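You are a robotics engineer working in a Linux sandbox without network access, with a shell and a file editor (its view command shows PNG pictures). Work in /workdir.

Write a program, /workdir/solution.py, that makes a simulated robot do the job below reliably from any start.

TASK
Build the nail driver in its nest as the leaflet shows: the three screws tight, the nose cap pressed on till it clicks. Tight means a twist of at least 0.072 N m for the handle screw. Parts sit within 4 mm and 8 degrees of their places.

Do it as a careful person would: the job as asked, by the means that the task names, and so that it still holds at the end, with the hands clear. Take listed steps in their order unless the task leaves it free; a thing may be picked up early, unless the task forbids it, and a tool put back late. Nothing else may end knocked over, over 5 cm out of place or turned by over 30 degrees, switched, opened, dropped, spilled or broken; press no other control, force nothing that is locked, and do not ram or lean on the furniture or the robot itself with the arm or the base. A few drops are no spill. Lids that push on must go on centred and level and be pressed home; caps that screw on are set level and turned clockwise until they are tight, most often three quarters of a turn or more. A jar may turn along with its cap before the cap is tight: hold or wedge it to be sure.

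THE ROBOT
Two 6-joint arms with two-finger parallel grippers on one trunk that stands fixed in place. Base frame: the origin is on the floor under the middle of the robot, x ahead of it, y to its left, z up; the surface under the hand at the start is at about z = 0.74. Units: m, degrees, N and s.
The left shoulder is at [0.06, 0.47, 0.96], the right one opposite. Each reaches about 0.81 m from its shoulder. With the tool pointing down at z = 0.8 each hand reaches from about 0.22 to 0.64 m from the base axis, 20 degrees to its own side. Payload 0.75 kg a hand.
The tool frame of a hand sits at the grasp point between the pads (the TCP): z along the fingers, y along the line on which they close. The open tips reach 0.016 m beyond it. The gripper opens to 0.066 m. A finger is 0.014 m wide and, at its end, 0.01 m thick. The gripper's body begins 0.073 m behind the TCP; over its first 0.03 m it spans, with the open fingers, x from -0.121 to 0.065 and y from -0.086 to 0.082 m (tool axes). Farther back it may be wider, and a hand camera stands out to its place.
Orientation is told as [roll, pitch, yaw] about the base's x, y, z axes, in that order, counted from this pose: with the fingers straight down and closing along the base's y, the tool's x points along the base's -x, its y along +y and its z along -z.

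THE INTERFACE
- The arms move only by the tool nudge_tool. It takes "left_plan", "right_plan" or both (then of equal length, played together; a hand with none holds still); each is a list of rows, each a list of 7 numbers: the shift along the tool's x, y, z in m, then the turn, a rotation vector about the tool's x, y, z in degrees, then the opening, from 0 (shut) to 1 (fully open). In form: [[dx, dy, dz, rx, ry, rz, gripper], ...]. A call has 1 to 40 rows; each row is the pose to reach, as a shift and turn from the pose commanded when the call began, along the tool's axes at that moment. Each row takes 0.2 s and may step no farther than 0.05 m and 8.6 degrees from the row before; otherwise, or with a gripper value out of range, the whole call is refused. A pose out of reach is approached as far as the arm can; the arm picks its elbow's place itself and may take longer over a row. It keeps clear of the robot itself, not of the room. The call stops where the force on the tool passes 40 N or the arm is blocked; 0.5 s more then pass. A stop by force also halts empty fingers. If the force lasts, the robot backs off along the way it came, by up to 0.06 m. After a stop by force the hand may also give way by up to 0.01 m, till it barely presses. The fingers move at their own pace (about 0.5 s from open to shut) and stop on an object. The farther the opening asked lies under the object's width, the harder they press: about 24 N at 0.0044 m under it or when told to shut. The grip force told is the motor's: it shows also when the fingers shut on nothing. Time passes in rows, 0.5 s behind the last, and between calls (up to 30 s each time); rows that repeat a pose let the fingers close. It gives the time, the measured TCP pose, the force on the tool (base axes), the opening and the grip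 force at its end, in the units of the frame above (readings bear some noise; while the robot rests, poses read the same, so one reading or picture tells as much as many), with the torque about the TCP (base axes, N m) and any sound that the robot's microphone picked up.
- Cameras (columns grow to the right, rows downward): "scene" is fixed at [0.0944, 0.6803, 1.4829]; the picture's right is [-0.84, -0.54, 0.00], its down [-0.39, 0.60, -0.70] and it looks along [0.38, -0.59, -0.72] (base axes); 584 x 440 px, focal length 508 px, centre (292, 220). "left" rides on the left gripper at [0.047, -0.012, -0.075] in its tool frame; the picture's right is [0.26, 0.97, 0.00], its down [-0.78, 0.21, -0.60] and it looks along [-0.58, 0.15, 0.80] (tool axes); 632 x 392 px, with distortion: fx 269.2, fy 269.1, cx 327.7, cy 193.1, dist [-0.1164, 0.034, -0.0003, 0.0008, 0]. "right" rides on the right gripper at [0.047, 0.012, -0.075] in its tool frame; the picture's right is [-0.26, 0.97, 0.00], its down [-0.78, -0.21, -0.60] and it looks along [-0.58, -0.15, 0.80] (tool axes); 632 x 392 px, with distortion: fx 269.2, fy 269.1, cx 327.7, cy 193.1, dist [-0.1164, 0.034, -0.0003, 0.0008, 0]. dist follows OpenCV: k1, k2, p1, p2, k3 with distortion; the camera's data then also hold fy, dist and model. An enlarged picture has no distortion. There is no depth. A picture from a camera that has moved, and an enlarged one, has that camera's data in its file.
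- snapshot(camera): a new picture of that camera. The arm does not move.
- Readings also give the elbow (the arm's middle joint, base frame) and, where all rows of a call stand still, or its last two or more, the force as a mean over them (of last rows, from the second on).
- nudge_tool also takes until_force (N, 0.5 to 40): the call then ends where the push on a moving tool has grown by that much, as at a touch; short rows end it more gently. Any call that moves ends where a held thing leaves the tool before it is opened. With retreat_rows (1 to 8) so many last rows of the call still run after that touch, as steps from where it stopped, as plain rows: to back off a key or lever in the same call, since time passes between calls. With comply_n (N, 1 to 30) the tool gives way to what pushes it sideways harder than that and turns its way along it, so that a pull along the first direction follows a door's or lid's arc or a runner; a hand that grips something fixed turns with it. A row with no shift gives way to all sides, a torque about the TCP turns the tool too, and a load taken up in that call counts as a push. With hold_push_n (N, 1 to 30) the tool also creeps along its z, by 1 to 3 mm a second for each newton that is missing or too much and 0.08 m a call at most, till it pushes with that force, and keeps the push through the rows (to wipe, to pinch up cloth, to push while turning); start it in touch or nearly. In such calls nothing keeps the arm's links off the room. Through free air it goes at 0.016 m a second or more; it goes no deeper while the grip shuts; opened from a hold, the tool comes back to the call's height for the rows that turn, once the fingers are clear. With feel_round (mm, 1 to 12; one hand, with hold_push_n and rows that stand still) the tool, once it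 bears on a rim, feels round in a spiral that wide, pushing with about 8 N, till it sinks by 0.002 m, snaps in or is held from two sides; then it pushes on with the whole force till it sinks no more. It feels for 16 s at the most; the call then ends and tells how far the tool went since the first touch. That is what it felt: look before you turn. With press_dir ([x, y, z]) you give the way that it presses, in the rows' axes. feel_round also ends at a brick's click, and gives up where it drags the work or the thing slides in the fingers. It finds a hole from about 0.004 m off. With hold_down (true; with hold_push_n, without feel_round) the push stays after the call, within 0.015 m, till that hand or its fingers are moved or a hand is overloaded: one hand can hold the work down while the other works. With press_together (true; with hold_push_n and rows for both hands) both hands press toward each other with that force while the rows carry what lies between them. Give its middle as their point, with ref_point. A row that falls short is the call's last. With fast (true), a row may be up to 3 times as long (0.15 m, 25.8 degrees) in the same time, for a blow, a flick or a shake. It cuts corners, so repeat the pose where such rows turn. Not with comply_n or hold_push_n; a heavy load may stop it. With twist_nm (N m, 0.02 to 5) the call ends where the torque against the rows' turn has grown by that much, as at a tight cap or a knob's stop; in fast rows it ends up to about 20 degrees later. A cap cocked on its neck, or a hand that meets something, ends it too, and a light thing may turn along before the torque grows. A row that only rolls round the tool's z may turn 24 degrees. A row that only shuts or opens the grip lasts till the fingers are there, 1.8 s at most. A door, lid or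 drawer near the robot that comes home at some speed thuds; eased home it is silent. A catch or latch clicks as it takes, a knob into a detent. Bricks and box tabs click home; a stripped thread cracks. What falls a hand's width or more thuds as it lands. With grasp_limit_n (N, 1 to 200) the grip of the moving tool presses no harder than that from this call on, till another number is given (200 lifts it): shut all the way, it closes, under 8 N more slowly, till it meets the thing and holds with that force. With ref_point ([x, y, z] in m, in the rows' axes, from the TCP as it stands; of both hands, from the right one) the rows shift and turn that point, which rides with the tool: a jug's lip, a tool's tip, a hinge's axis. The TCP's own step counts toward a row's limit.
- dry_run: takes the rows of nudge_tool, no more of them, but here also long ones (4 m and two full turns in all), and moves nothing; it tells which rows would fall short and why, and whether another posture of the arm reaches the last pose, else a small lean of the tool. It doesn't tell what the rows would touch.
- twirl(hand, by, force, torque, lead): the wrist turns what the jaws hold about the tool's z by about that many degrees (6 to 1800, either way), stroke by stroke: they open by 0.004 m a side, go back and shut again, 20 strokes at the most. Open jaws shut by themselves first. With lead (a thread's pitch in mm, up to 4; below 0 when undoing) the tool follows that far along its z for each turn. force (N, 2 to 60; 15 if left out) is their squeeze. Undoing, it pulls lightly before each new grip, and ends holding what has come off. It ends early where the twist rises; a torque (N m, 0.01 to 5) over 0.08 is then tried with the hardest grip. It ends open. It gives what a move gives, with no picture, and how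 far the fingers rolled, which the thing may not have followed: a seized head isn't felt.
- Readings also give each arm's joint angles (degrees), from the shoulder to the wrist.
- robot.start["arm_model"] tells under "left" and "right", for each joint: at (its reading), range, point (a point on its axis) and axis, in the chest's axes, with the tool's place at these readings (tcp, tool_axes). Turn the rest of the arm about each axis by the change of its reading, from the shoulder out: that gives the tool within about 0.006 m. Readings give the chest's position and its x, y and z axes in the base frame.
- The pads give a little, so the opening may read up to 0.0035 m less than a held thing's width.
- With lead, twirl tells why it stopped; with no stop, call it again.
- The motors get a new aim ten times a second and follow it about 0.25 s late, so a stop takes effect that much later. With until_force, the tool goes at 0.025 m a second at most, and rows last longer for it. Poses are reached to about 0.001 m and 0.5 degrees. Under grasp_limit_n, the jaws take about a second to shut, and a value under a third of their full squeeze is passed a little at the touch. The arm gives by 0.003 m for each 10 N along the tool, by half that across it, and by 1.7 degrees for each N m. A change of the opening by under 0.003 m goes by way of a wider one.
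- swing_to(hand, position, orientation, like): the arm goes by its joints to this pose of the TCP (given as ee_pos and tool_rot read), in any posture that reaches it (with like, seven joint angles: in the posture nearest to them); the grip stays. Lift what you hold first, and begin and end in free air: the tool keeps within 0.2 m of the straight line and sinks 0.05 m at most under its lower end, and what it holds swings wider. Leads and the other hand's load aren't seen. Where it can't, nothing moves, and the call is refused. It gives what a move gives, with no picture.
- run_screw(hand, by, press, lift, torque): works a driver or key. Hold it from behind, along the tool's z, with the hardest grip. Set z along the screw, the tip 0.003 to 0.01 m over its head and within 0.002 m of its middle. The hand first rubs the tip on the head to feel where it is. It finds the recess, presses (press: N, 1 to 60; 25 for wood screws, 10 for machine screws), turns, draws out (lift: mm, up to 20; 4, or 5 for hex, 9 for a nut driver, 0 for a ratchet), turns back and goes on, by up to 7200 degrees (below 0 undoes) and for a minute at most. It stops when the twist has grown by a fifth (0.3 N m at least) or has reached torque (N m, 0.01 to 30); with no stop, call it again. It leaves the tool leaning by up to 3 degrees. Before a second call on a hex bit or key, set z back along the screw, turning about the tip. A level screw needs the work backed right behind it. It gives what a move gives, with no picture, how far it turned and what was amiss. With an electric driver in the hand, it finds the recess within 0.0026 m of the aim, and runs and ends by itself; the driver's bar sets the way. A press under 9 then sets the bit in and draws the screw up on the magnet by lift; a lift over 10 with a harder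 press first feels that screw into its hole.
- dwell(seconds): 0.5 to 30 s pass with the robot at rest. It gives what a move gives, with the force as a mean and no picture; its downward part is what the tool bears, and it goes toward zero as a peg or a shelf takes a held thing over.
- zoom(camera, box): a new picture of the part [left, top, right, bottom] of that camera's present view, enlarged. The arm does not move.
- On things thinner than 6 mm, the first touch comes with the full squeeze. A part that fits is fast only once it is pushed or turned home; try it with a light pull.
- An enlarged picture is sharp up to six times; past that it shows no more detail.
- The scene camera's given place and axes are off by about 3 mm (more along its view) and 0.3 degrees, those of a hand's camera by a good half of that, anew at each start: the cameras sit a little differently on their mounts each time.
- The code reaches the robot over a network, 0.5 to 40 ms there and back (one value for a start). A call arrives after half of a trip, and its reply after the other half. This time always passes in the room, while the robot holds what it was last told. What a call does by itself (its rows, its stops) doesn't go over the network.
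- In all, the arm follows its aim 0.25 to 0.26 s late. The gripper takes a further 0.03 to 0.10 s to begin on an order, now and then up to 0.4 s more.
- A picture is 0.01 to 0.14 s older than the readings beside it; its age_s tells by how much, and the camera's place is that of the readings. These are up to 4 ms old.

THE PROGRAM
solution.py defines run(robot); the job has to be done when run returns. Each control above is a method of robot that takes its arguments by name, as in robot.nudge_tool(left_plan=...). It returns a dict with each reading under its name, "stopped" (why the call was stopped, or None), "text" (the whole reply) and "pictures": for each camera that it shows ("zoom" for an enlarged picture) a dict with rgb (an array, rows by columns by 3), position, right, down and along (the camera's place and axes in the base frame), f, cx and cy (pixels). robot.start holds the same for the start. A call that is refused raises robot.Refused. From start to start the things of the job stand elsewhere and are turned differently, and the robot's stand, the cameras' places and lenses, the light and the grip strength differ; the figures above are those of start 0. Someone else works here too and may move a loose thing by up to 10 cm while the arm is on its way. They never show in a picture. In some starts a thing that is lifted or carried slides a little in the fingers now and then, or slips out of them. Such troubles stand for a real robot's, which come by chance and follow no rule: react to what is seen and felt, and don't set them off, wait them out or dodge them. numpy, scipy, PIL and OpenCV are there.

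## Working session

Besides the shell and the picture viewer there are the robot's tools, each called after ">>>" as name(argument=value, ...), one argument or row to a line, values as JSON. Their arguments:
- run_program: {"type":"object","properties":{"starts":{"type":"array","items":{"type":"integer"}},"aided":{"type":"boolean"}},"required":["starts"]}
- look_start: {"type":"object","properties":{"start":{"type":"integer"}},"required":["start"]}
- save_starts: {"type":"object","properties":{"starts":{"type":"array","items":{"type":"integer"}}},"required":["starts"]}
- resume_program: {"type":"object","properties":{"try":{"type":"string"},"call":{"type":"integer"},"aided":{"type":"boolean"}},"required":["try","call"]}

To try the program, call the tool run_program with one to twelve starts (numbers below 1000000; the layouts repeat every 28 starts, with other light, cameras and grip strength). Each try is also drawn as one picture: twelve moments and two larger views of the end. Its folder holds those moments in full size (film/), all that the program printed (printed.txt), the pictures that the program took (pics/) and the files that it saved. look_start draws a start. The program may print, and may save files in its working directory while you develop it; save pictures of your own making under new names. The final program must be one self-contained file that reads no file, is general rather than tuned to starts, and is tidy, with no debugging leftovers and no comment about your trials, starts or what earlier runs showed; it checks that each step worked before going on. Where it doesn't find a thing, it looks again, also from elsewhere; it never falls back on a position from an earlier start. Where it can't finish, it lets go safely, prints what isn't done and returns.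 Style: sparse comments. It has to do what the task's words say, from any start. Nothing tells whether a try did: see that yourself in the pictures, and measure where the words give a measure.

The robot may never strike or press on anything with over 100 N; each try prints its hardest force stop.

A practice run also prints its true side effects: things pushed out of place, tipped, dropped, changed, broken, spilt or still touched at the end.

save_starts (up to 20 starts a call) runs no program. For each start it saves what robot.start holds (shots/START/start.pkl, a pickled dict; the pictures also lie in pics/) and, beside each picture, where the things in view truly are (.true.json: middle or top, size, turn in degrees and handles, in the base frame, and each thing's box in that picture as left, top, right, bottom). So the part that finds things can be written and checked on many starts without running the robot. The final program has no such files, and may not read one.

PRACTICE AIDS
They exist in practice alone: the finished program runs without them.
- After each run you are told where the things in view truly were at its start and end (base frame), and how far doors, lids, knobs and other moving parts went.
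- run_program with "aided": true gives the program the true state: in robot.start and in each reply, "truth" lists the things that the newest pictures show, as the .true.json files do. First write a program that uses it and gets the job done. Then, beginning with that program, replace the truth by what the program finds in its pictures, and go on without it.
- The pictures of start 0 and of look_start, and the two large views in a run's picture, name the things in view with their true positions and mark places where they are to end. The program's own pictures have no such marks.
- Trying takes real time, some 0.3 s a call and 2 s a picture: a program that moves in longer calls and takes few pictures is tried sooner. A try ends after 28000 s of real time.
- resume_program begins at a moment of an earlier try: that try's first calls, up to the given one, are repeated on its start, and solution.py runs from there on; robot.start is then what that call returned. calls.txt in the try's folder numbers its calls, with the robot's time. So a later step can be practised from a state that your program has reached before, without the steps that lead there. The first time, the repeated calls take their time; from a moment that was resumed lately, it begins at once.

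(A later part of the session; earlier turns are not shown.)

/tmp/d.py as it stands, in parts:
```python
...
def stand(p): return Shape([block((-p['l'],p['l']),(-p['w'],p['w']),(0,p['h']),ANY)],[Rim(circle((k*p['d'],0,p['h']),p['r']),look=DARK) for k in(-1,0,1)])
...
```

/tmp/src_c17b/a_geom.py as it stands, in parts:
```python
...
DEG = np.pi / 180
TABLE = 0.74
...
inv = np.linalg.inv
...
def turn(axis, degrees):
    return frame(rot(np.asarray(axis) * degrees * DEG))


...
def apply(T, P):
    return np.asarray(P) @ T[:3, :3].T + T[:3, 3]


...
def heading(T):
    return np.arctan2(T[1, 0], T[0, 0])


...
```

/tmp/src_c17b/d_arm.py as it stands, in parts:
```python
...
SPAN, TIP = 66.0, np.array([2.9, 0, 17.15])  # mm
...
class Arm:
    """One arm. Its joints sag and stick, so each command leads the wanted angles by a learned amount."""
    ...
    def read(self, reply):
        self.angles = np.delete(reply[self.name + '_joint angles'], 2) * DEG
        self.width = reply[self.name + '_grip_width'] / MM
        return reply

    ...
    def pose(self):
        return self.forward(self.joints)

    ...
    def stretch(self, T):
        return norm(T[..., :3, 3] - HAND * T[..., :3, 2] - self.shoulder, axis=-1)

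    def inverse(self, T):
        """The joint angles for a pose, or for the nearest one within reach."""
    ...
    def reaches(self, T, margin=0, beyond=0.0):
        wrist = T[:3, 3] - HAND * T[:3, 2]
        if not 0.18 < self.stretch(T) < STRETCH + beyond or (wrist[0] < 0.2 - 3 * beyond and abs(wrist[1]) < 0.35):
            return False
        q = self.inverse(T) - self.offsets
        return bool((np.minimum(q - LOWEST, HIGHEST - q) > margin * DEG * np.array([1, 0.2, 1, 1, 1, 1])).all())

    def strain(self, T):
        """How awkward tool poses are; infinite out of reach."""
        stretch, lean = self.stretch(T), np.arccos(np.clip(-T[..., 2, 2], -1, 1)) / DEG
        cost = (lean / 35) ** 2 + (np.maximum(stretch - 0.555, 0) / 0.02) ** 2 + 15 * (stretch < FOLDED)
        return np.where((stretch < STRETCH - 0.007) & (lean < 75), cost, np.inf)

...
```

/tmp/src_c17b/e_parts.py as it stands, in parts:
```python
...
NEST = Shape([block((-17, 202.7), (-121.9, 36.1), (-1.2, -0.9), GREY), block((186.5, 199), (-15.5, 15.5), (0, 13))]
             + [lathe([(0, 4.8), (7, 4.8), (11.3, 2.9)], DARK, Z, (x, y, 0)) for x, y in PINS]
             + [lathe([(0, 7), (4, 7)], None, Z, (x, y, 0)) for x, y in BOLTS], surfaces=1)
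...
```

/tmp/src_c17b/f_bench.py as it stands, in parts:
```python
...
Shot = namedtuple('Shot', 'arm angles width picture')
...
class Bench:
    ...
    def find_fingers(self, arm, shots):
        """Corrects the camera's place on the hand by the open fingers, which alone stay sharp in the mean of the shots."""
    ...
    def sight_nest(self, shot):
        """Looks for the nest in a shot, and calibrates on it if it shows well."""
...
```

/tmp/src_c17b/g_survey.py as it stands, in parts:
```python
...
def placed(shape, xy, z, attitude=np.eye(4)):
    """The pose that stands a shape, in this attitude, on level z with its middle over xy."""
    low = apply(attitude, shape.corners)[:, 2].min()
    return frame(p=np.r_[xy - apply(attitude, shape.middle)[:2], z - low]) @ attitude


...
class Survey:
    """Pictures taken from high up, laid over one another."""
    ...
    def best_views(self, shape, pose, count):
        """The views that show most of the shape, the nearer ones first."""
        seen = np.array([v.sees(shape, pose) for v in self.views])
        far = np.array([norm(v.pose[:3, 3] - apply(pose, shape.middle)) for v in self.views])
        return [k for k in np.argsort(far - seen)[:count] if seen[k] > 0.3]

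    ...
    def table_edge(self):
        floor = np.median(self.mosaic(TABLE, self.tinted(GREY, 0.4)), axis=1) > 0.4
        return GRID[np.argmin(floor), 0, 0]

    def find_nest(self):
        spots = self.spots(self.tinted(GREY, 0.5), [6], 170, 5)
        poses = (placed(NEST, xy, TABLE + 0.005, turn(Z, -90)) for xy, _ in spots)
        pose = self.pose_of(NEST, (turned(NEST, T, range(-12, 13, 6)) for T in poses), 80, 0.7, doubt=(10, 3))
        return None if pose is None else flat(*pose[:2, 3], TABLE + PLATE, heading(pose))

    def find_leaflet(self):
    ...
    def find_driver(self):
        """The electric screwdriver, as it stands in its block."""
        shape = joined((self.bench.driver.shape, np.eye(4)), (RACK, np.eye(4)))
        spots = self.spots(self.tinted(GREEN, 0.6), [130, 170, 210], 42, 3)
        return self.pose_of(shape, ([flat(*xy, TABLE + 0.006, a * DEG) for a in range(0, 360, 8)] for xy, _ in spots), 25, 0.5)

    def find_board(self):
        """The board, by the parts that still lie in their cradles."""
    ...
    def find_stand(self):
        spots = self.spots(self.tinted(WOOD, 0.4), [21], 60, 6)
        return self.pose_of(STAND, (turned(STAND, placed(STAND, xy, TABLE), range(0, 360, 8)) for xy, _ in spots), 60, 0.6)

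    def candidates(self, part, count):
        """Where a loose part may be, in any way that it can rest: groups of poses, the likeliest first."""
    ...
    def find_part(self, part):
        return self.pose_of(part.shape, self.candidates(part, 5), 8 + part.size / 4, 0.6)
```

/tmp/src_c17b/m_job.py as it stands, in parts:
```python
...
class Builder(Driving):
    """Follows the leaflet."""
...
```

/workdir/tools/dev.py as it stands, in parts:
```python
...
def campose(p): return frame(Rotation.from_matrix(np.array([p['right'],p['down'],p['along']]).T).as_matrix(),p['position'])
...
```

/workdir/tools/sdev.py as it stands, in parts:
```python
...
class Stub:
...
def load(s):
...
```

View /tmp/m.png

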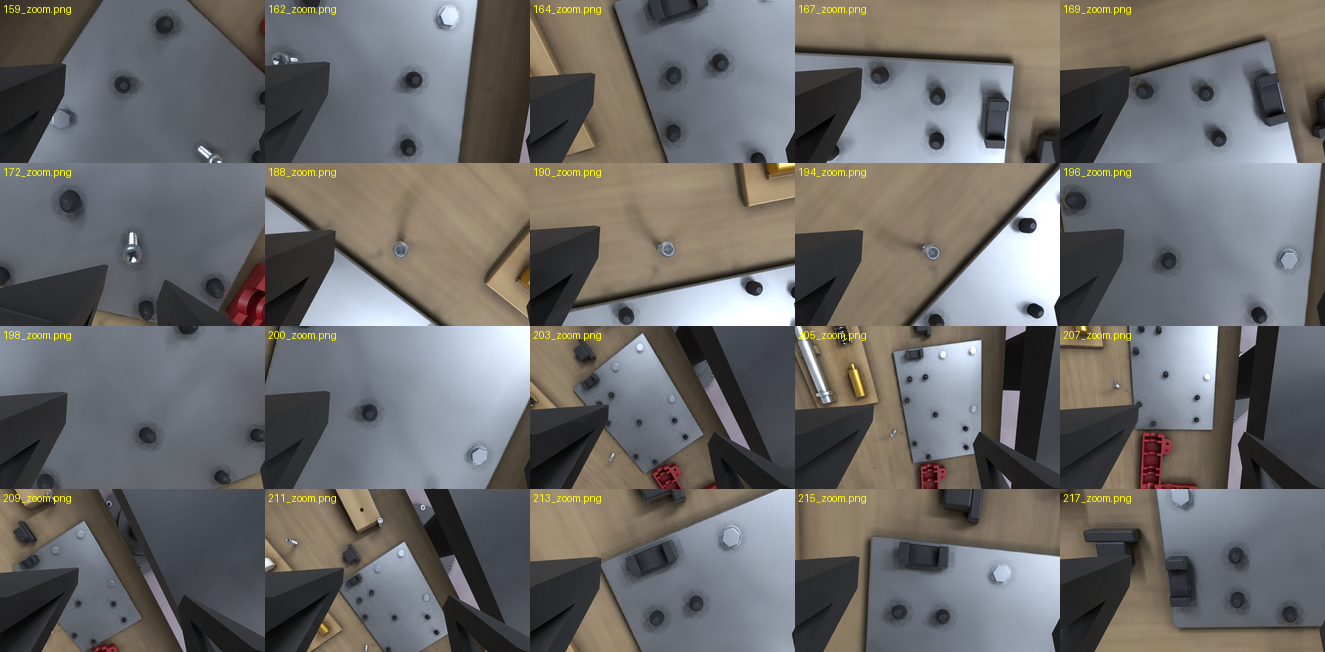

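```bash
cd /workdir; cat tools/sdev.py | head -40; cat > tools/replay.py <<'E'
# rebuilds the first look of a finished try from its saved pictures
exec(open('/workdir/tools/sdev.py').read())
import json,os
from PIL import Image
def pictures(d):
    out=[]
    for f in sorted(glob.glob(d+'/pics/*_zoom.json'),key=lambda f:int(os.path.basename(f).split('_')[0])):
        p=json.load(open(f));p['file']=f[:-4]+'png';out.append(p)
    return out
def toshot(B,p,prefer=None):
    C=campose(p);opts=[]
    for arm in B.arms:
        T=C@inv(Arm(Stub(),arm.name).mount);q=arm.inverse(T)
        if arm.stretch(T)<.6 and arm.reaches(T,-3): opts.append((arm.strain(T)+(0 if prefer is None else 100*(arm is not prefer)),arm,q))
    _,arm,q=min(opts,key=lambda o:o[0])
    return Shot(arm,q,SPAN,{**p,'rgb':np.array(Image.open(p['file']).convert('RGB'))})
def relook(d):
    B=Builder(Stub());P=pictures(d)
    # the overview: 9 left shots, 9+2 right shots; then 6 right and 6 left near views
    for k,p in enumerate(P[:20]): B.shots.append(toshot(B,p,B.left if k<9 else B.right))
    for arm in B.arms: B.find_fingers(arm,B.shots)
    S=Survey(B,B.shots);B.edge=S.table_edge();B.nest.pose=S.find_nest()
    for k in S.best_views(NEST,B.nest.pose,12): B.sight_nest(B.shots[k])
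    S=Survey(B,B.shots);B.leaflet.pose,B.driver.pose=S.find_leaflet(),S.find_driver();B.rack.pose=B.driver.pose
    for k,p in enumerate(P[20:32]):
        s=toshot(B,p,B.right if k<6 else B.left);B.shots.append(s);B.sight_nest(s)
    B.board.pose=Survey(B,B.shots).find_board()
    for p in B.parts:
        if p.cradled: p.pose=B.board.pose@p.cradle
        elif p in B.halves: p.pose=Survey(B,B.shots).find_part(p)
    B.stand.pose=Survey(B,B.shots).find_stand()
    return B,P
E
cat > /tmp/t3.py <<'E'
exec(open('/workdir/tools/replay.py').read())
def log(*a): print(*a)
def show(*a): pass
t=time.time();B,P=relook('runs/046_start2004');print(time.time()-t,'edge',B.edge,B.nest.pose[:3,3],B.stand.pose is not None and (B.stand.middle,heading(B.stand.pose)/DEG))
B.parts[6].pose=placed(B.parts[6].shape,np.array([.341,-.069]),TABLE,turn(Z,-2))
for g in Survey(B,B.shots).candidates(B.screws[0],7)[:14]: print(apply(g[0],B.screws[0].shape.middle)*1000,len(g))
for p in P[32:]: 
    C=campose(p);pt=C[:3,3]+C[:3,2]*(.755-C[2,3])/C[2,2];print(os.path.basename(p['file']),(pt*1000).round(),end=';')
E
python /tmp/t3.py
```

```text
exec(open('/workdir/tools/dev.py').read())
class Stub:
    def __init__(s): s.start=pickle.load(open('/workdir/shots/0/start.pkl','rb'))
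LOGS={int(f.split('start')[1].split('/')[0]):f for f in sorted(glob.glob('/workdir/runs/01[34]_start*/log.pkl'))}
def load(s):
    log=pickle.load(open(LOGS[s],'rb'));B=Bench(Stub());T={}
    for l in log:
        a=getattr(B,l['arm']);a.mount=l['mount'];p=l['pic']
        if p['rgb'].ndim<3: p['rgb']=cv2.imdecode(p['rgb'],1)
        B.shots.append(Shot(a,l['angles'],l['width'],p))
        for t in l['truth']:
            L=T.setdefault(t['name'],[])
            if not any(np.allclose(t['centre'],u['centre'],atol=.003) for u in L): L.append(t)
    return B,T
def truenest(T):
    st=T['striker stand'][0]['centre'] if 'striker stand' in T else T['rusty striker'][0]['centre']
    return flat(st[0]+.02,st[1]-.515,.746,-np.pi/2)
def calibrated(s):
    B,T=load(s);f='/tmp/cal%d.pkl'%s
    import os
    if not os.path.exists(f):
        Survey(B).find_nest();pickle.dump((B.left.offsets,B.right.offsets,B.nest.pose),open(f,'wb'))
    B.left.offsets,B.right.offsets,B.nest.pose=pickle.load(open(f,'rb'));return B,T
def picture(S,z):
    return np.dstack([S.mosaic(z,[v.soft[...,c]-10 for v in S.views]) for c in range(3)])[::-1,::-1]
def truepose(t,name):
    c=np.array(t['centre']);y=t.get('yaw',0)*DEG
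    if 'half' in name: return flat(c[0],c[1],TABLE,y)@shift(-75,42.5)
    return flat(*c,y)
fingers left [1. 1. 1. 1. 1. 1. 1.] [-0.6  -0.16 -0.86]
fingers right [0.47 1.   1.   1.   1.   1.   1.  ] [2.04 2.36 0.15]
pose_of 0.91
pose_of 0.95
pose_of 0.82
pose_of 0.88
pose_of 0.95
pose_of 0.92
pose_of 0.92
22.52379870414734 edge 0.21000000000000002 [0.35 0.17 0.75] (array([ 0.27, -0.16,  0.75]), np.float64(-94.77549870318738))
[ 408.   -126.    754.45] 1
[258.   -76.   754.45] 1
[338.   124.   759.55] 1
[340.   126.   748.64] 18
[ 406.   -126.    743.54] 18
[376.   -14.   748.64] 18
[258.   -76.   743.54] 18
[274.   130.   748.64] 18
[336.    92.   748.64] 18
[328.   -48.   754.45] 1
[348.    22.   748.64] 18
[588.   252.   754.45] 1
[326.   -72.   754.45] 1
[696.   274.   754.45] 1
091_zoom.png [405. -65. 755.];094_zoom.png [ 385. -108.  755.];096_zoom.png [400. -96. 755.];099_zoom.png [ 455. -185.  755.];101_zoom.png [420. -57. 755.];104_zoom.png [ 384. -108.  755.];109_zoom.png [392. 127. 755.];112_zoom.png [285.  56. 755.];115_zoom.png [293. 123. 755.];119_zoom.png [ 321. -110.  755.];121_zoom.png [ 258. -141.  755.];124_zoom.png [327. -97. 755.];126_zoom.png [ 323. -117.  755.];128_zoom.png [ 268. -128.  755.];131_zoom.png [ 330. -131.  755.];133_zoom.png [400. -72. 755.];135_zoom.png [368. -61. 755.];137_zoom.png [405. -70. 755.];141_zoom.png [393.  78. 755.];143_zoom.png [396.  51. 755.];145_zoom.png [383.  61. 755.];147_zoom.png [381.  45. 755.];150_zoom.png [375.  45. 755.];153_zoom.png [286. -13. 755.];157_zoom.png [243. 137. 755.];159_zoom.png [313.  78. 755.];162_zoom.png [259. 153. 755.];164_zoom.png [371.  54. 755.];167_zoom.png [322. -30. 755.];169_zoom.png [317. -14. 755.];172_zoom.png [399. 119. 755.];188_zoom.png [392.  26. 755.];190_zoom.png [372.  66.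 755.];194_zoom.png [374. 107. 755.];196_zoom.png [294. 105. 755.];198_zoom.png [359.  67. 755.];200_zoom.png [276.  92. 755.];203_zoom.png [323. 129. 755.];205_zoom.png [353. 125. 755.];207_zoom.png [279. 199. 755.];209_zoom.png [237. 128. 755.];211_zoom.png [318.  47. 755.];213_zoom.png [350.  26. 755.];215_zoom.png [332.  19. 755.];217_zoom.png [408. -14. 755.];
```

```bash
cd /workdir; wc -l solution.py src/*; cmp solution.py runs/solution_046.py && echo same; ls runs | tail -15; cat tools/replay.py; cat /tmp/t3.py
```

```text
  2221 solution.py
    90 src/a_geom.py
   165 src/b_shape.py
   161 src/c_view.py
   258 src/d_arm.py
   179 src/e_parts.py
   304 src/f_bench.py
   204 src/g_survey.py
   156 src/h_search.py
    64 src/i_plan.py
   270 src/j_hands.py
    94 src/k_driver.py
    25 src/kin0.py
   320 src/m_job.py
  4511 total
same
045_start238
045_start251
046_start2000
046_start2001
046_start2002
046_start2003
046_start2004
046_start2005
046_start2006
046_start2007
046_start2008
046_start2009
046_start2010
046_start2011
solution_046.py
# rebuilds the first look of a finished try from its saved pictures
exec(open('/workdir/tools/sdev.py').read())
import json,os
from PIL import Image
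def pictures(d):
    out=[]
    for f in sorted(glob.glob(d+'/pics/*_zoom.json'),key=lambda f:int(os.path.basename(f).split('_')[0])):
        p=json.load(open(f));p['file']=f[:-4]+'png';out.append(p)
    return out
def toshot(B,p,prefer=None):
    C=campose(p);opts=[]
    for arm in B.arms:
        T=C@inv(Arm(Stub(),arm.name).mount);q=arm.inverse(T)
        if arm.stretch(T)<.6 and arm.reaches(T,-3): opts.append((arm.strain(T)+(0 if prefer is None else 100*(arm is not prefer)),arm,q))
    _,arm,q=min(opts,key=lambda o:o[0])
    return Shot(arm,q,SPAN,{**p,'rgb':np.array(Image.open(p['file']).convert('RGB'))})
def relook(d):
    B=Builder(Stub());P=pictures(d)
    # the overview: 9 left shots, 9+2 right shots; then 6 right and 6 left near views
    for k,p in enumerate(P[:20]): B.shots.append(toshot(B,p,B.left if k<9 else B.right))
    for arm in B.arms: B.find_fingers(arm,B.shots)
    S=Survey(B,B.shots);B.edge=S.table_edge();B.nest.pose=S.find_nest()
    for k in S.best_views(NEST,B.nest.pose,12): B.sight_nest(B.shots[k])
    S=Survey(B,B.shots);B.leaflet.pose,B.driver.pose=S.find_leaflet(),S.find_driver();B.rack.pose=B.driver.pose
    for k,p in enumerate(P[20:32]):
        s=toshot(B,p,B.right if k<6 else B.left);B.shots.append(s);B.sight_nest(s)
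    B.board.pose=Survey(B,B.shots).find_board()
    for p in B.parts:
        if p.cradled: p.pose=B.board.pose@p.cradle
        elif p in B.halves: p.pose=Survey(B,B.shots).find_part(p)
    B.stand.pose=Survey(B,B.shots).find_stand()
    return B,P
exec(open('/workdir/tools/replay.py').read())
def log(*a): print(*a)
def show(*a): pass
t=time.time();B,P=relook('runs/046_start2004');print(time.time()-t,'edge',B.edge,B.nest.pose[:3,3],B.stand.pose is not None and (B.stand.middle,heading(B.stand.pose)/DEG))
B.parts[6].pose=placed(B.parts[6].shape,np.array([.341,-.069]),TABLE,turn(Z,-2))
for g in Survey(B,B.shots).candidates(B.screws[0],7)[:14]: print(apply(g[0],B.screws[0].shape.middle)*1000,len(g))
for p in P[32:]: 
    C=campose(p);pt=C[:3,3]+C[:3,2]*(.755-C[2,3])/C[2,2];print(os.path.basename(p['file']),(pt*1000).round(),end=';')
```

```bash
cd /workdir; cat src/g_survey.py src/h_search.py
```

```text
# ---------------------------------------------------------------- finding things

CELL = 0.002
GRID = np.moveaxis(np.mgrid[0.16:0.86:CELL, -0.58:0.52:CELL], 0, -1)


def placed(shape, xy, z, attitude=np.eye(4)):
    """The pose that stands a shape, in this attitude, on level z with its middle over xy."""
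    low = apply(attitude, shape.corners)[:, 2].min()
    return frame(p=np.r_[xy - apply(attitude, shape.middle)[:2], z - low]) @ attitude


def joined(*members):
    """One shape from (shape, pose) pairs."""
    return Shape([Solid(apply(T, s.corners) / MM, s.look)
                  for shape, T in members for s in shape.solids])


class Survey:
    """Pictures taken from high up, laid over one another."""

    def __init__(self, bench, shots):
        self.bench = bench
        self.views = [bench.recall(shot) for shot in shots]
        self.masks = [view.clear() for view in self.views]

    def mosaic(self, z, images):
        """The mean of one image for each view, as they lie on the level z."""
        total, count = 0, 0.5
        for view, mask, image in zip(self.views, self.masks, images):
            back = inv(view.pose)
            plane = np.c_[back[:3, 1] * CELL, back[:3, 0] * CELL, apply(back, [*GRID[0, 0], z])]
            H = np.vstack([view.f * plane[:2] + np.outer(view.centre, plane[2]), plane[2]])
            laid = cv2.warpPerspective(cv2.blur(np.dstack([image * mask, mask]), (2, 2)), H, GRID.shape[1::-1],
                                       flags=cv2.WARP_INVERSE_MAP + cv2.INTER_LINEAR)
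            laid *= (GRID @ back[2, :2] + back[2, 2] * z + back[2, 3] > 0)[..., None]
            total, count = total + laid[..., 0], count + laid[..., 1]
        return total / count

    def tinted(self, look, enough):
        """For each view, how much more than the table it shows a colour."""
        images = []
        for view, mask in zip(self.views, self.masks):
            tint = np.log(view.soft) @ np.float32(look[:3])
            uv = np.int32(view.project(level(GRID[60:-70:4, ::4].reshape(-1, 2), TABLE)))
            u, v = uv[((uv >= 0) & (uv < view.size)).all(axis=1)].T
            table = (mask * (1 - self.plate(view)))[v, u] > 0
            tint -= np.median(tint[v, u][table]) if table.sum() > 10 else np.inf
            images.append(np.float32(np.clip(tint / enough, -0.3, 1)))
        return images

    def plate(self, view):
        nest = self.bench.nest.pose
        return view.covered([] if nest is None else [(NEST.solids[0], inv(view.pose) @ nest)])

    def specks(self, size):
        """For each view, where something up to `size` mm thick is greyer than the wood round it, or unlike the nest's plate."""
        images, band = [], np.ones((11, 11))
        for view, grey in zip(self.views, self.tinted(GREY, 0.35)):
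            wide = 2 * int(size * MM * view.f / (view.pose[2, 3] - TABLE)) + 1
            odd = np.log(view.soft / (cv2.medianBlur(view.rgb, wide) + np.float32(10)))
            on_wood = np.minimum(odd @ np.float32(GREY[:3]) / 0.35, grey) * (1 - cv2.dilate(self.plate(view), band))
            images.append(np.clip(on_wood + 2 * norm(odd, axis=2) * cv2.erode(self.plate(view), band) - 0.15, 0, 1))
        return images

    def spots(self, images, heights, size, count):
        """The places where a patch about `size` mm wide, at these heights over the table, stands out most.

        Gives (place, merit) pairs.
        """
        mosaic, sigma = np.mean([self.mosaic(TABLE + h * MM, images) for h in heights], axis=0), size * MM / CELL / 3
        n = 2 * int(size) + 9
        mosaic -= np.maximum(*[cv2.morphologyEx(mosaic, cv2.MORPH_OPEN, np.ones(line)) for line in ((1, n), (n, 1))])
        merit = cv2.GaussianBlur(mosaic, (0, 0), sigma) - 0.9 * cv2.GaussianBlur(mosaic, (0, 0), 2.5 * sigma)
        peaks = (merit > 0.01) & (merit == cv2.dilate(merit, np.ones((2 * int(sigma) + 5,) * 2))) & self.bench.on_table(GRID)
        order = np.argsort(-merit[peaks])[:count]
        return zip(GRID[peaks][order], merit[peaks][order])

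    def best_views(self, shape, pose, count):
        """The views that show most of the shape, the nearer ones first."""
        seen = np.array([v.sees(shape, pose) for v in self.views])
        far = np.array([norm(v.pose[:3, 3] - apply(pose, shape.middle)) for v in self.views])
        return [k for k in np.argsort(far - seen)[:count] if seen[k] > 0.3]

    def examine(self, shape, poses, reach, doubt=(1, 0.2)):
        """Tries the poses in the views that show them best; gives how well the shape shows, and where."""
        views, best = [self.views[k] for k in self.best_views(shape, poses[0], 4)], (0, None)
        for lead in views[:2]:
            pixels = reach * MM * lead.f / norm(lead.pose[:3, 3] - apply(poses[0], shape.middle))
            pose, start = lead.search(shape, poses, pixels)
            seen = lead.fit(shape, pose, loose(shape, pose, reach, 8), max(5, pixels / 8), start)[0]
            pose, shares, places = rested(shape, pose, seen), [], []
            for view in views:
                cov = loose(shape, pose, 2, 2) + unsure(view, pose, *doubt)
                seen, _, share = view.track(shape, [pose], cov, 4 * doubt[0])
                shares.append(share * min(1, 2 * view.sees(shape, pose)))
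                places.append(untwist(inv(pose) @ seen))
            score = sum(sorted(shares)[-3:]) / max(2.5, len(shares[:3]))
            if score > best[0]:
                best = score, rested(shape, pose, pose @ twist(np.average(places, 0, np.array(shares) ** 4 + 1e-9)))
            if score > 0.8:
                break
        return best

    def best(self, shape, groups, reach, **options):
        """How well the shape shows at best among these groups of poses, and where."""
        found = 0, None
        for poses in groups:
            found = max(found, self.examine(shape, poses, reach, **options), key=lambda f: f[0])
            if found[0] > 0.8:
                break
        return found

    def pose_of(self, shape, groups, reach, enough=0.6, **options):
        score, pose = self.best(shape, groups, reach, **options)
        log('pose_of', '%.2f' % score)
        return pose if score > enough else None

    def scan(self, part, point, reach):
        """The poses within `reach` mm of a point in which a part's outline shows best in all views together."""
        terrain, found, step = self.bench.terrain(part), [], max(1.25, part.size / 50)
        steps = np.arange(-reach, reach + 1, step) * MM
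        shifts = np.dstack([*np.meshgrid(steps, steps), np.zeros((len(steps),) * 2)])
        floors = terrain.at(terrain.exact, point + shifts)
        levels, counts = np.unique(floors.round(4), return_counts=True)
        slopes = []
        for view, mask in zip(self.views, self.masks):
            blur = 0.36 * step * MM * view.f / norm(view.pose[:3, 3] - point)
            smooth = cv2.GaussianBlur(np.log(view.soft), (0, 0), blur)
            slopes.append([cv2.Sobel(smooth, -1, *d, ksize=1, scale=-blur) * mask[..., None] for d in ((1, 0), (0, 1))])
        for ground, (attitude, angles) in itertools.product(levels[counts > 0.12 * floors.size], part.rests):
            tried = []
            for pose in turned(part.shape, placed(part.shape, point[:2], ground, attitude), angles):
                score, points = 0, 30
                for view, slope in zip(self.views, slopes):
                    P, _, normals, looks = view.edges(part.shape, inv(view.pose) @ pose, 9)
                    if len(P):
                        uv = np.float32(view.project(apply(pose, P)[:, None] + shifts.reshape(-1, 3)))
                        fall = sum(cv2.remap(s, uv, None, cv2.INTER_LINEAR) * n[:, None, None] for s, n in zip(slope, normals.T))
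                        fall = np.moveaxis(fall.reshape(-1, *shifts.shape), -1, 1)
                        score, points = score + cv2.dilate(agreement(fall, looks).sum(axis=0), np.ones((2, 2))), points + len(P)
                score = score / points * (abs(cv2.erode(floors, np.ones((5, 5))) - ground) < MM)
                tried.append((score.max(), frame(p=shifts.reshape(-1, 3)[score.argmax()]) @ pose))
            found += sorted(tried, key=lambda f: -f[0])[:3]
        found.sort(key=lambda f: -f[0])
        return [pose for merit, pose in found if merit > 0.6 * found[0][0]]

    def table_edge(self):
        floor = np.median(self.mosaic(TABLE, self.tinted(GREY, 0.4)), axis=1) > 0.4
        return GRID[np.argmin(floor), 0, 0]

    def find_nest(self):
        spots = self.spots(self.tinted(GREY, 0.5), [6], 170, 5)
        poses = (placed(NEST, xy, TABLE + 0.005, turn(Z, -90)) for xy, _ in spots)
        pose = self.pose_of(NEST, (turned(NEST, T, range(-12, 13, 6)) for T in poses), 80, 0.7, doubt=(10, 3))
        return None if pose is None else flat(*pose[:2, 3], TABLE + PLATE, heading(pose))

    def find_leaflet(self):
        white = (self.mosaic(TABLE, self.tinted(GREY, 0.5)) > 0.5) & (GRID[..., 0] > self.bench.nest.middle[0] + 0.1)
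        _, labels, stats, _ = cv2.connectedComponentsWithStats(cv2.morphologyEx(np.uint8(white), cv2.MORPH_OPEN, np.ones((3, 3))))
        groups = []
        for label in 1 + np.argsort(-stats[1:, cv2.CC_STAT_AREA])[:2]:
            points = GRID[labels == label]
            y = np.mean(np.percentile(points[:, 1], (3, 97)))
            x = points[abs(points[:, 1] - y) < 0.03, 0].min(initial=1)
            groups.append([flat(x, y, TABLE, a * DEG) for a in range(-24, 25, 3)])
        return self.pose_of(LEAFLET, groups, 90, 0.5)

    def find_driver(self):
        """The electric screwdriver, as it stands in its block."""
        shape = joined((self.bench.driver.shape, np.eye(4)), (RACK, np.eye(4)))
        spots = self.spots(self.tinted(GREEN, 0.6), [130, 170, 210], 42, 3)
        return self.pose_of(shape, ([flat(*xy, TABLE + 0.006, a * DEG) for a in range(0, 360, 8)] for xy, _ in spots), 25, 0.5)

    def find_board(self):
        """The board, by the parts that still lie in their cradles."""
        parts = [p for p in self.bench.parts if p.cradle is not None and p.cradled]
        shape = joined((Shape(BOARD.solids[:1]), np.eye(4)), *[(p.shape, p.cradle) for p in parts])
        anchor = max(parts, key=lambda p: p.name == 'ram')
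        spots = self.spots(self.tinted(anchor.look, 0.6), [17], 20, 8)
        back = frame(p=-anchor.cradle[:3, 3] * (1, 1, 0))
        return self.pose_of(shape, ([flat(*xy, TABLE, a * DEG) @ back for a in range(0, 360, 8)] for xy, _ in spots), 20, 0.45)

    def find_stand(self):
        spots = self.spots(self.tinted(WOOD, 0.4), [21], 60, 6)
        return self.pose_of(STAND, (turned(STAND, placed(STAND, xy, TABLE), range(0, 360, 8)) for xy, _ in spots), 60, 0.6)

    def candidates(self, part, count):
        """Where a loose part may be, in any way that it can rest: groups of poses, the likeliest first."""
        terrain, groups = self.bench.terrain(part), []
        images = self.specks(25 if part.size > 100 else 11) if part.look in (METAL, CHROME) else self.tinted(part.look, 0.6)
        for attitude, angles in part.rests:
            *sides, height = np.ptp(apply(attitude, part.shape.corners), axis=0) / MM
            heights = [0.45 * height, 0.7 * height, height] if height > 25 else [0.7 * height]
            for xy, merit in self.spots(images, heights, 0.8 * np.sqrt(np.prod(sides)), count):
                ground = terrain.at(terrain.exact, xy)
                ground = ground if ground < TABLE + 0.009 else TABLE
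                groups.append((merit, turned(part.shape, placed(part.shape, xy, ground, attitude), angles)))
        groups.sort(key=lambda g: -g[0])
        return [poses for _, poses in groups]

    def find_part(self, part):
        return self.pose_of(part.shape, self.candidates(part, 5), 8 + part.size / 4, 0.6)


SURE = 0.6


class Searcher(Bench):
    """Looks round the table."""

    def shoot(self, arm, point, distance, choice=400, points=None, margin=20):
        """Goes to look at a point and takes a shot; None if the arm cannot get a view of it."""
        pose = self.vantage(arm, np.asarray(point), distance, choice)
        if pose is None:
            return None
        self.travel(arm, pose, SPAN)
        return self.shot(arm, points, margin)

    def nearer(self, point):
        return min(self.arms, key=lambda a: norm(a.shoulder - point) - 0.04 * (a is self.active))

    def overview(self, jog=0.0):
        spots = [(x + jog, y + jog, TABLE) for k, y in enumerate(np.arange(0.36, -0.5, -0.16))
                 for x in (0.32, 0.48, 0.64)[::(-1) ** k]] + [(0.52, -0.45 + jog, 0.85), (0.45, -0.3 + jog, 0.85)]
        shots = [self.shoot(self.left if y > -0.03 else self.right, (x, y, z), 0.39) for x, y, z in spots]
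        return [shot for shot in shots if shot]

    def first_look(self):
        """Calibrates the cameras and the arms, and finds everything."""
        for arm in self.arms:
            arm.settle()
        self.park(self.right)
        driver = self.driver
        for jog in (0, 0.05, -0.05):
            self.shots += self.overview(jog)
            for arm in self.arms:
                self.find_fingers(arm, self.shots)
            survey = Survey(self, self.shots)
            if self.nest.pose is None:
                self.edge = survey.table_edge()
                self.nest.pose = survey.find_nest()
            if self.nest.pose is None:
                continue
            for k in survey.best_views(NEST, self.nest.pose, 12):
                self.sight_nest(self.shots[k])
            survey = Survey(self, self.shots)
            self.leaflet.pose, driver.pose = survey.find_leaflet(), survey.find_driver()
            if self.leaflet.pose is not None and driver.pose is not None:
                break
        if self.nest.pose is None or driver.pose is None:
            raise Failed('the nest or the screwdriver was not found')
        if self.leaflet.pose is None:  # keep clear of the room behind the nest
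            self.leaflet.pose = flat(self.nest.middle[0] + 0.25, self.nest.middle[1], TABLE, 0)
        self.rack.pose, self.floor = driver.pose, TABLE + 0.09
        for arm in (self.right, self.left):
            self.tune(arm)
        self.take_stock(self.shots)
        self.floor = TABLE + 0.04

    def tune(self, arm):
        """Finishes an arm's calibration with near views of the nest."""
        for distance in np.linspace(0.28, 0.19, 6):
            shot = self.shoot(arm, self.nest.middle, distance, 12, apply(self.nest.pose, NEST.corners), 15)
            if shot:
                self.shots.append(shot)
                self.sight_nest(shot)

    def take_stock(self, shots):
        """Finds all that is missing in these shots."""
        if self.driver.pose is None and not self.held(self.driver):
            self.driver.pose = Survey(self, shots).find_driver()
            self.rack.pose = self.rack.pose if self.driver.pose is None else self.driver.pose
        if self.board.pose is None and any(p.cradled for p in self.parts):
            self.board.pose = Survey(self, shots).find_board()
        for part in self.missing():
            if part.cradled:
                part.pose = None if self.board.pose is None else self.board.pose @ part.cradle
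            elif part in self.halves:
                part.pose = Survey(self, shots).find_part(part)
        if self.stand.pose is None:
            self.stand.pose = Survey(self, shots).find_stand()
        small = [p for p in self.missing() if not p.cradled and p not in (*self.halves, self.driver)]
        for name in dict.fromkeys(p.name for p in small):
            alike, tried, doubtful = [p for p in small if p.name == name], [], [(0.5, None)]
            centre = alike[0].shape.middle
            for poses in Survey(self, shots).candidates(alike[0], 7)[:10]:
                middle = apply(poses[0], centre)
                if alike and all(norm(point - middle) > 0.02 for point in tried):
                    score, pose = self.inspect(alike[0], middle)
                    tried.append(middle if score < 0.5 else apply(pose, centre))
                    if score > SURE:
                        alike.pop(0).pose = pose
                    elif name != 'screw':
                        doubtful.append((score, pose))
            if alike:
                alike[0].pose = max(doubtful, key=lambda found: found[0])[1]

    def held(self, part):
        return any(arm.held is part for arm in self.arms)

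    def missing(self):
        return [p for p in self.parts if p.pose is None and not p.fitted and not self.held(p)]

    def lying(self, survey, part, point):
        """The poses round a point in which a part may lie, clear of what else is there."""
        terrain = self.terrain(part)
        others = [p.middle for p in self.parts if p is not part and p.pose is not None and p.name == part.name]
        others = cKDTree(np.vstack([apply(self.nest.pose, level(PINS + BOLTS, 0) * MM), *others])[:, :2])

        def free(P):
            buried = terrain.at(terrain.exact, P) - P[:, 2] > max(2, part.size / 20) * MM
            return buried.mean() < 0.03 and others.query(P[:, :2])[0].min() > 4 * MM

        return [T for T in survey.scan(part, point, max(14 + part.size / 6, part.size / 2)) if free(apply(T, part.points))]

    def inspect(self, part, point, again=True):
        """Looks closely for a small part round a point; gives how well it shows, and where."""
        arm, size = self.nearer(point), part.size
        distance = max(0.2, 2.2 * size * MM)
        shots = [self.shoot(arm, point, distance, choice, point[None], 30 + 0.6 * size) for choice in (200, 8, 8)]
        survey = Survey(self, [shot for shot in shots if shot])
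        poses = self.lying(survey, part, point) if survey.views else []
        found = survey.best(part.shape, [[T] for T in poses], 3)
        if part.cradle is not None and self.board.pose is not None and survey.views:
            cradle = self.board.pose @ part.cradle
            if norm((apply(cradle, part.shape.middle) - point)[:2]) < 0.02 + size / 3 * MM:
                score, pose = survey.examine(part.shape, [cradle], 8)
                found = max(found, (score + 0.12, pose), key=lambda fit: fit[0])
        for v in survey.views if found[1] is not None else (): show(v, part, found[1], found[0])
        log('inspect', part.name, point / MM, len(poses), '%.2f' % found[0], found[1] is not None and (apply(found[1], part.shape.middle) / MM, found[1][2, :3].round(1)))
        if again and 0.47 < found[0] <= SURE:
            return max(found, self.inspect(part, apply(found[1], part.shape.middle), False), key=lambda fit: fit[0])
        return found

    def find(self, part, trail):
        """Looks for a part round the places where it last was, then all over the table."""
        log('FIND', part.name, (trail / MM).ravel())
        part.cradled, part.sought = part.cradled and not part.sought, True
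        if not part.cradled and part not in (*self.halves, self.driver):
            part.pose = None
            score, pose = self.inspect(part, np.r_[trail[0, :2], TABLE + 0.015])
            if score > SURE:
                part.pose = pose
                return
        near = trail.mean(axis=0)
        for jog in (None, 0.04, -0.04):
            for thing in [self.board] + [p for p in self.parts if p.cradled] if part.cradled else [part]:
                thing.pose = None
            if jog is None:
                spots = [(near[0] + x, near[1] + y, TABLE) for x, y in ((0, 0), (.07, 0), (0, .08), (-.07, 0), (0, -.08))]
                shots = [shot for shot in (self.shoot(self.nearer(near), spot, 0.34) for spot in spots) if shot]
            else:
                shots = self.overview(jog)
            if shots:
                self.take_stock(shots)
            if part.pose is not None:
                return
        raise Failed('the %s was not found' % part.name)
```

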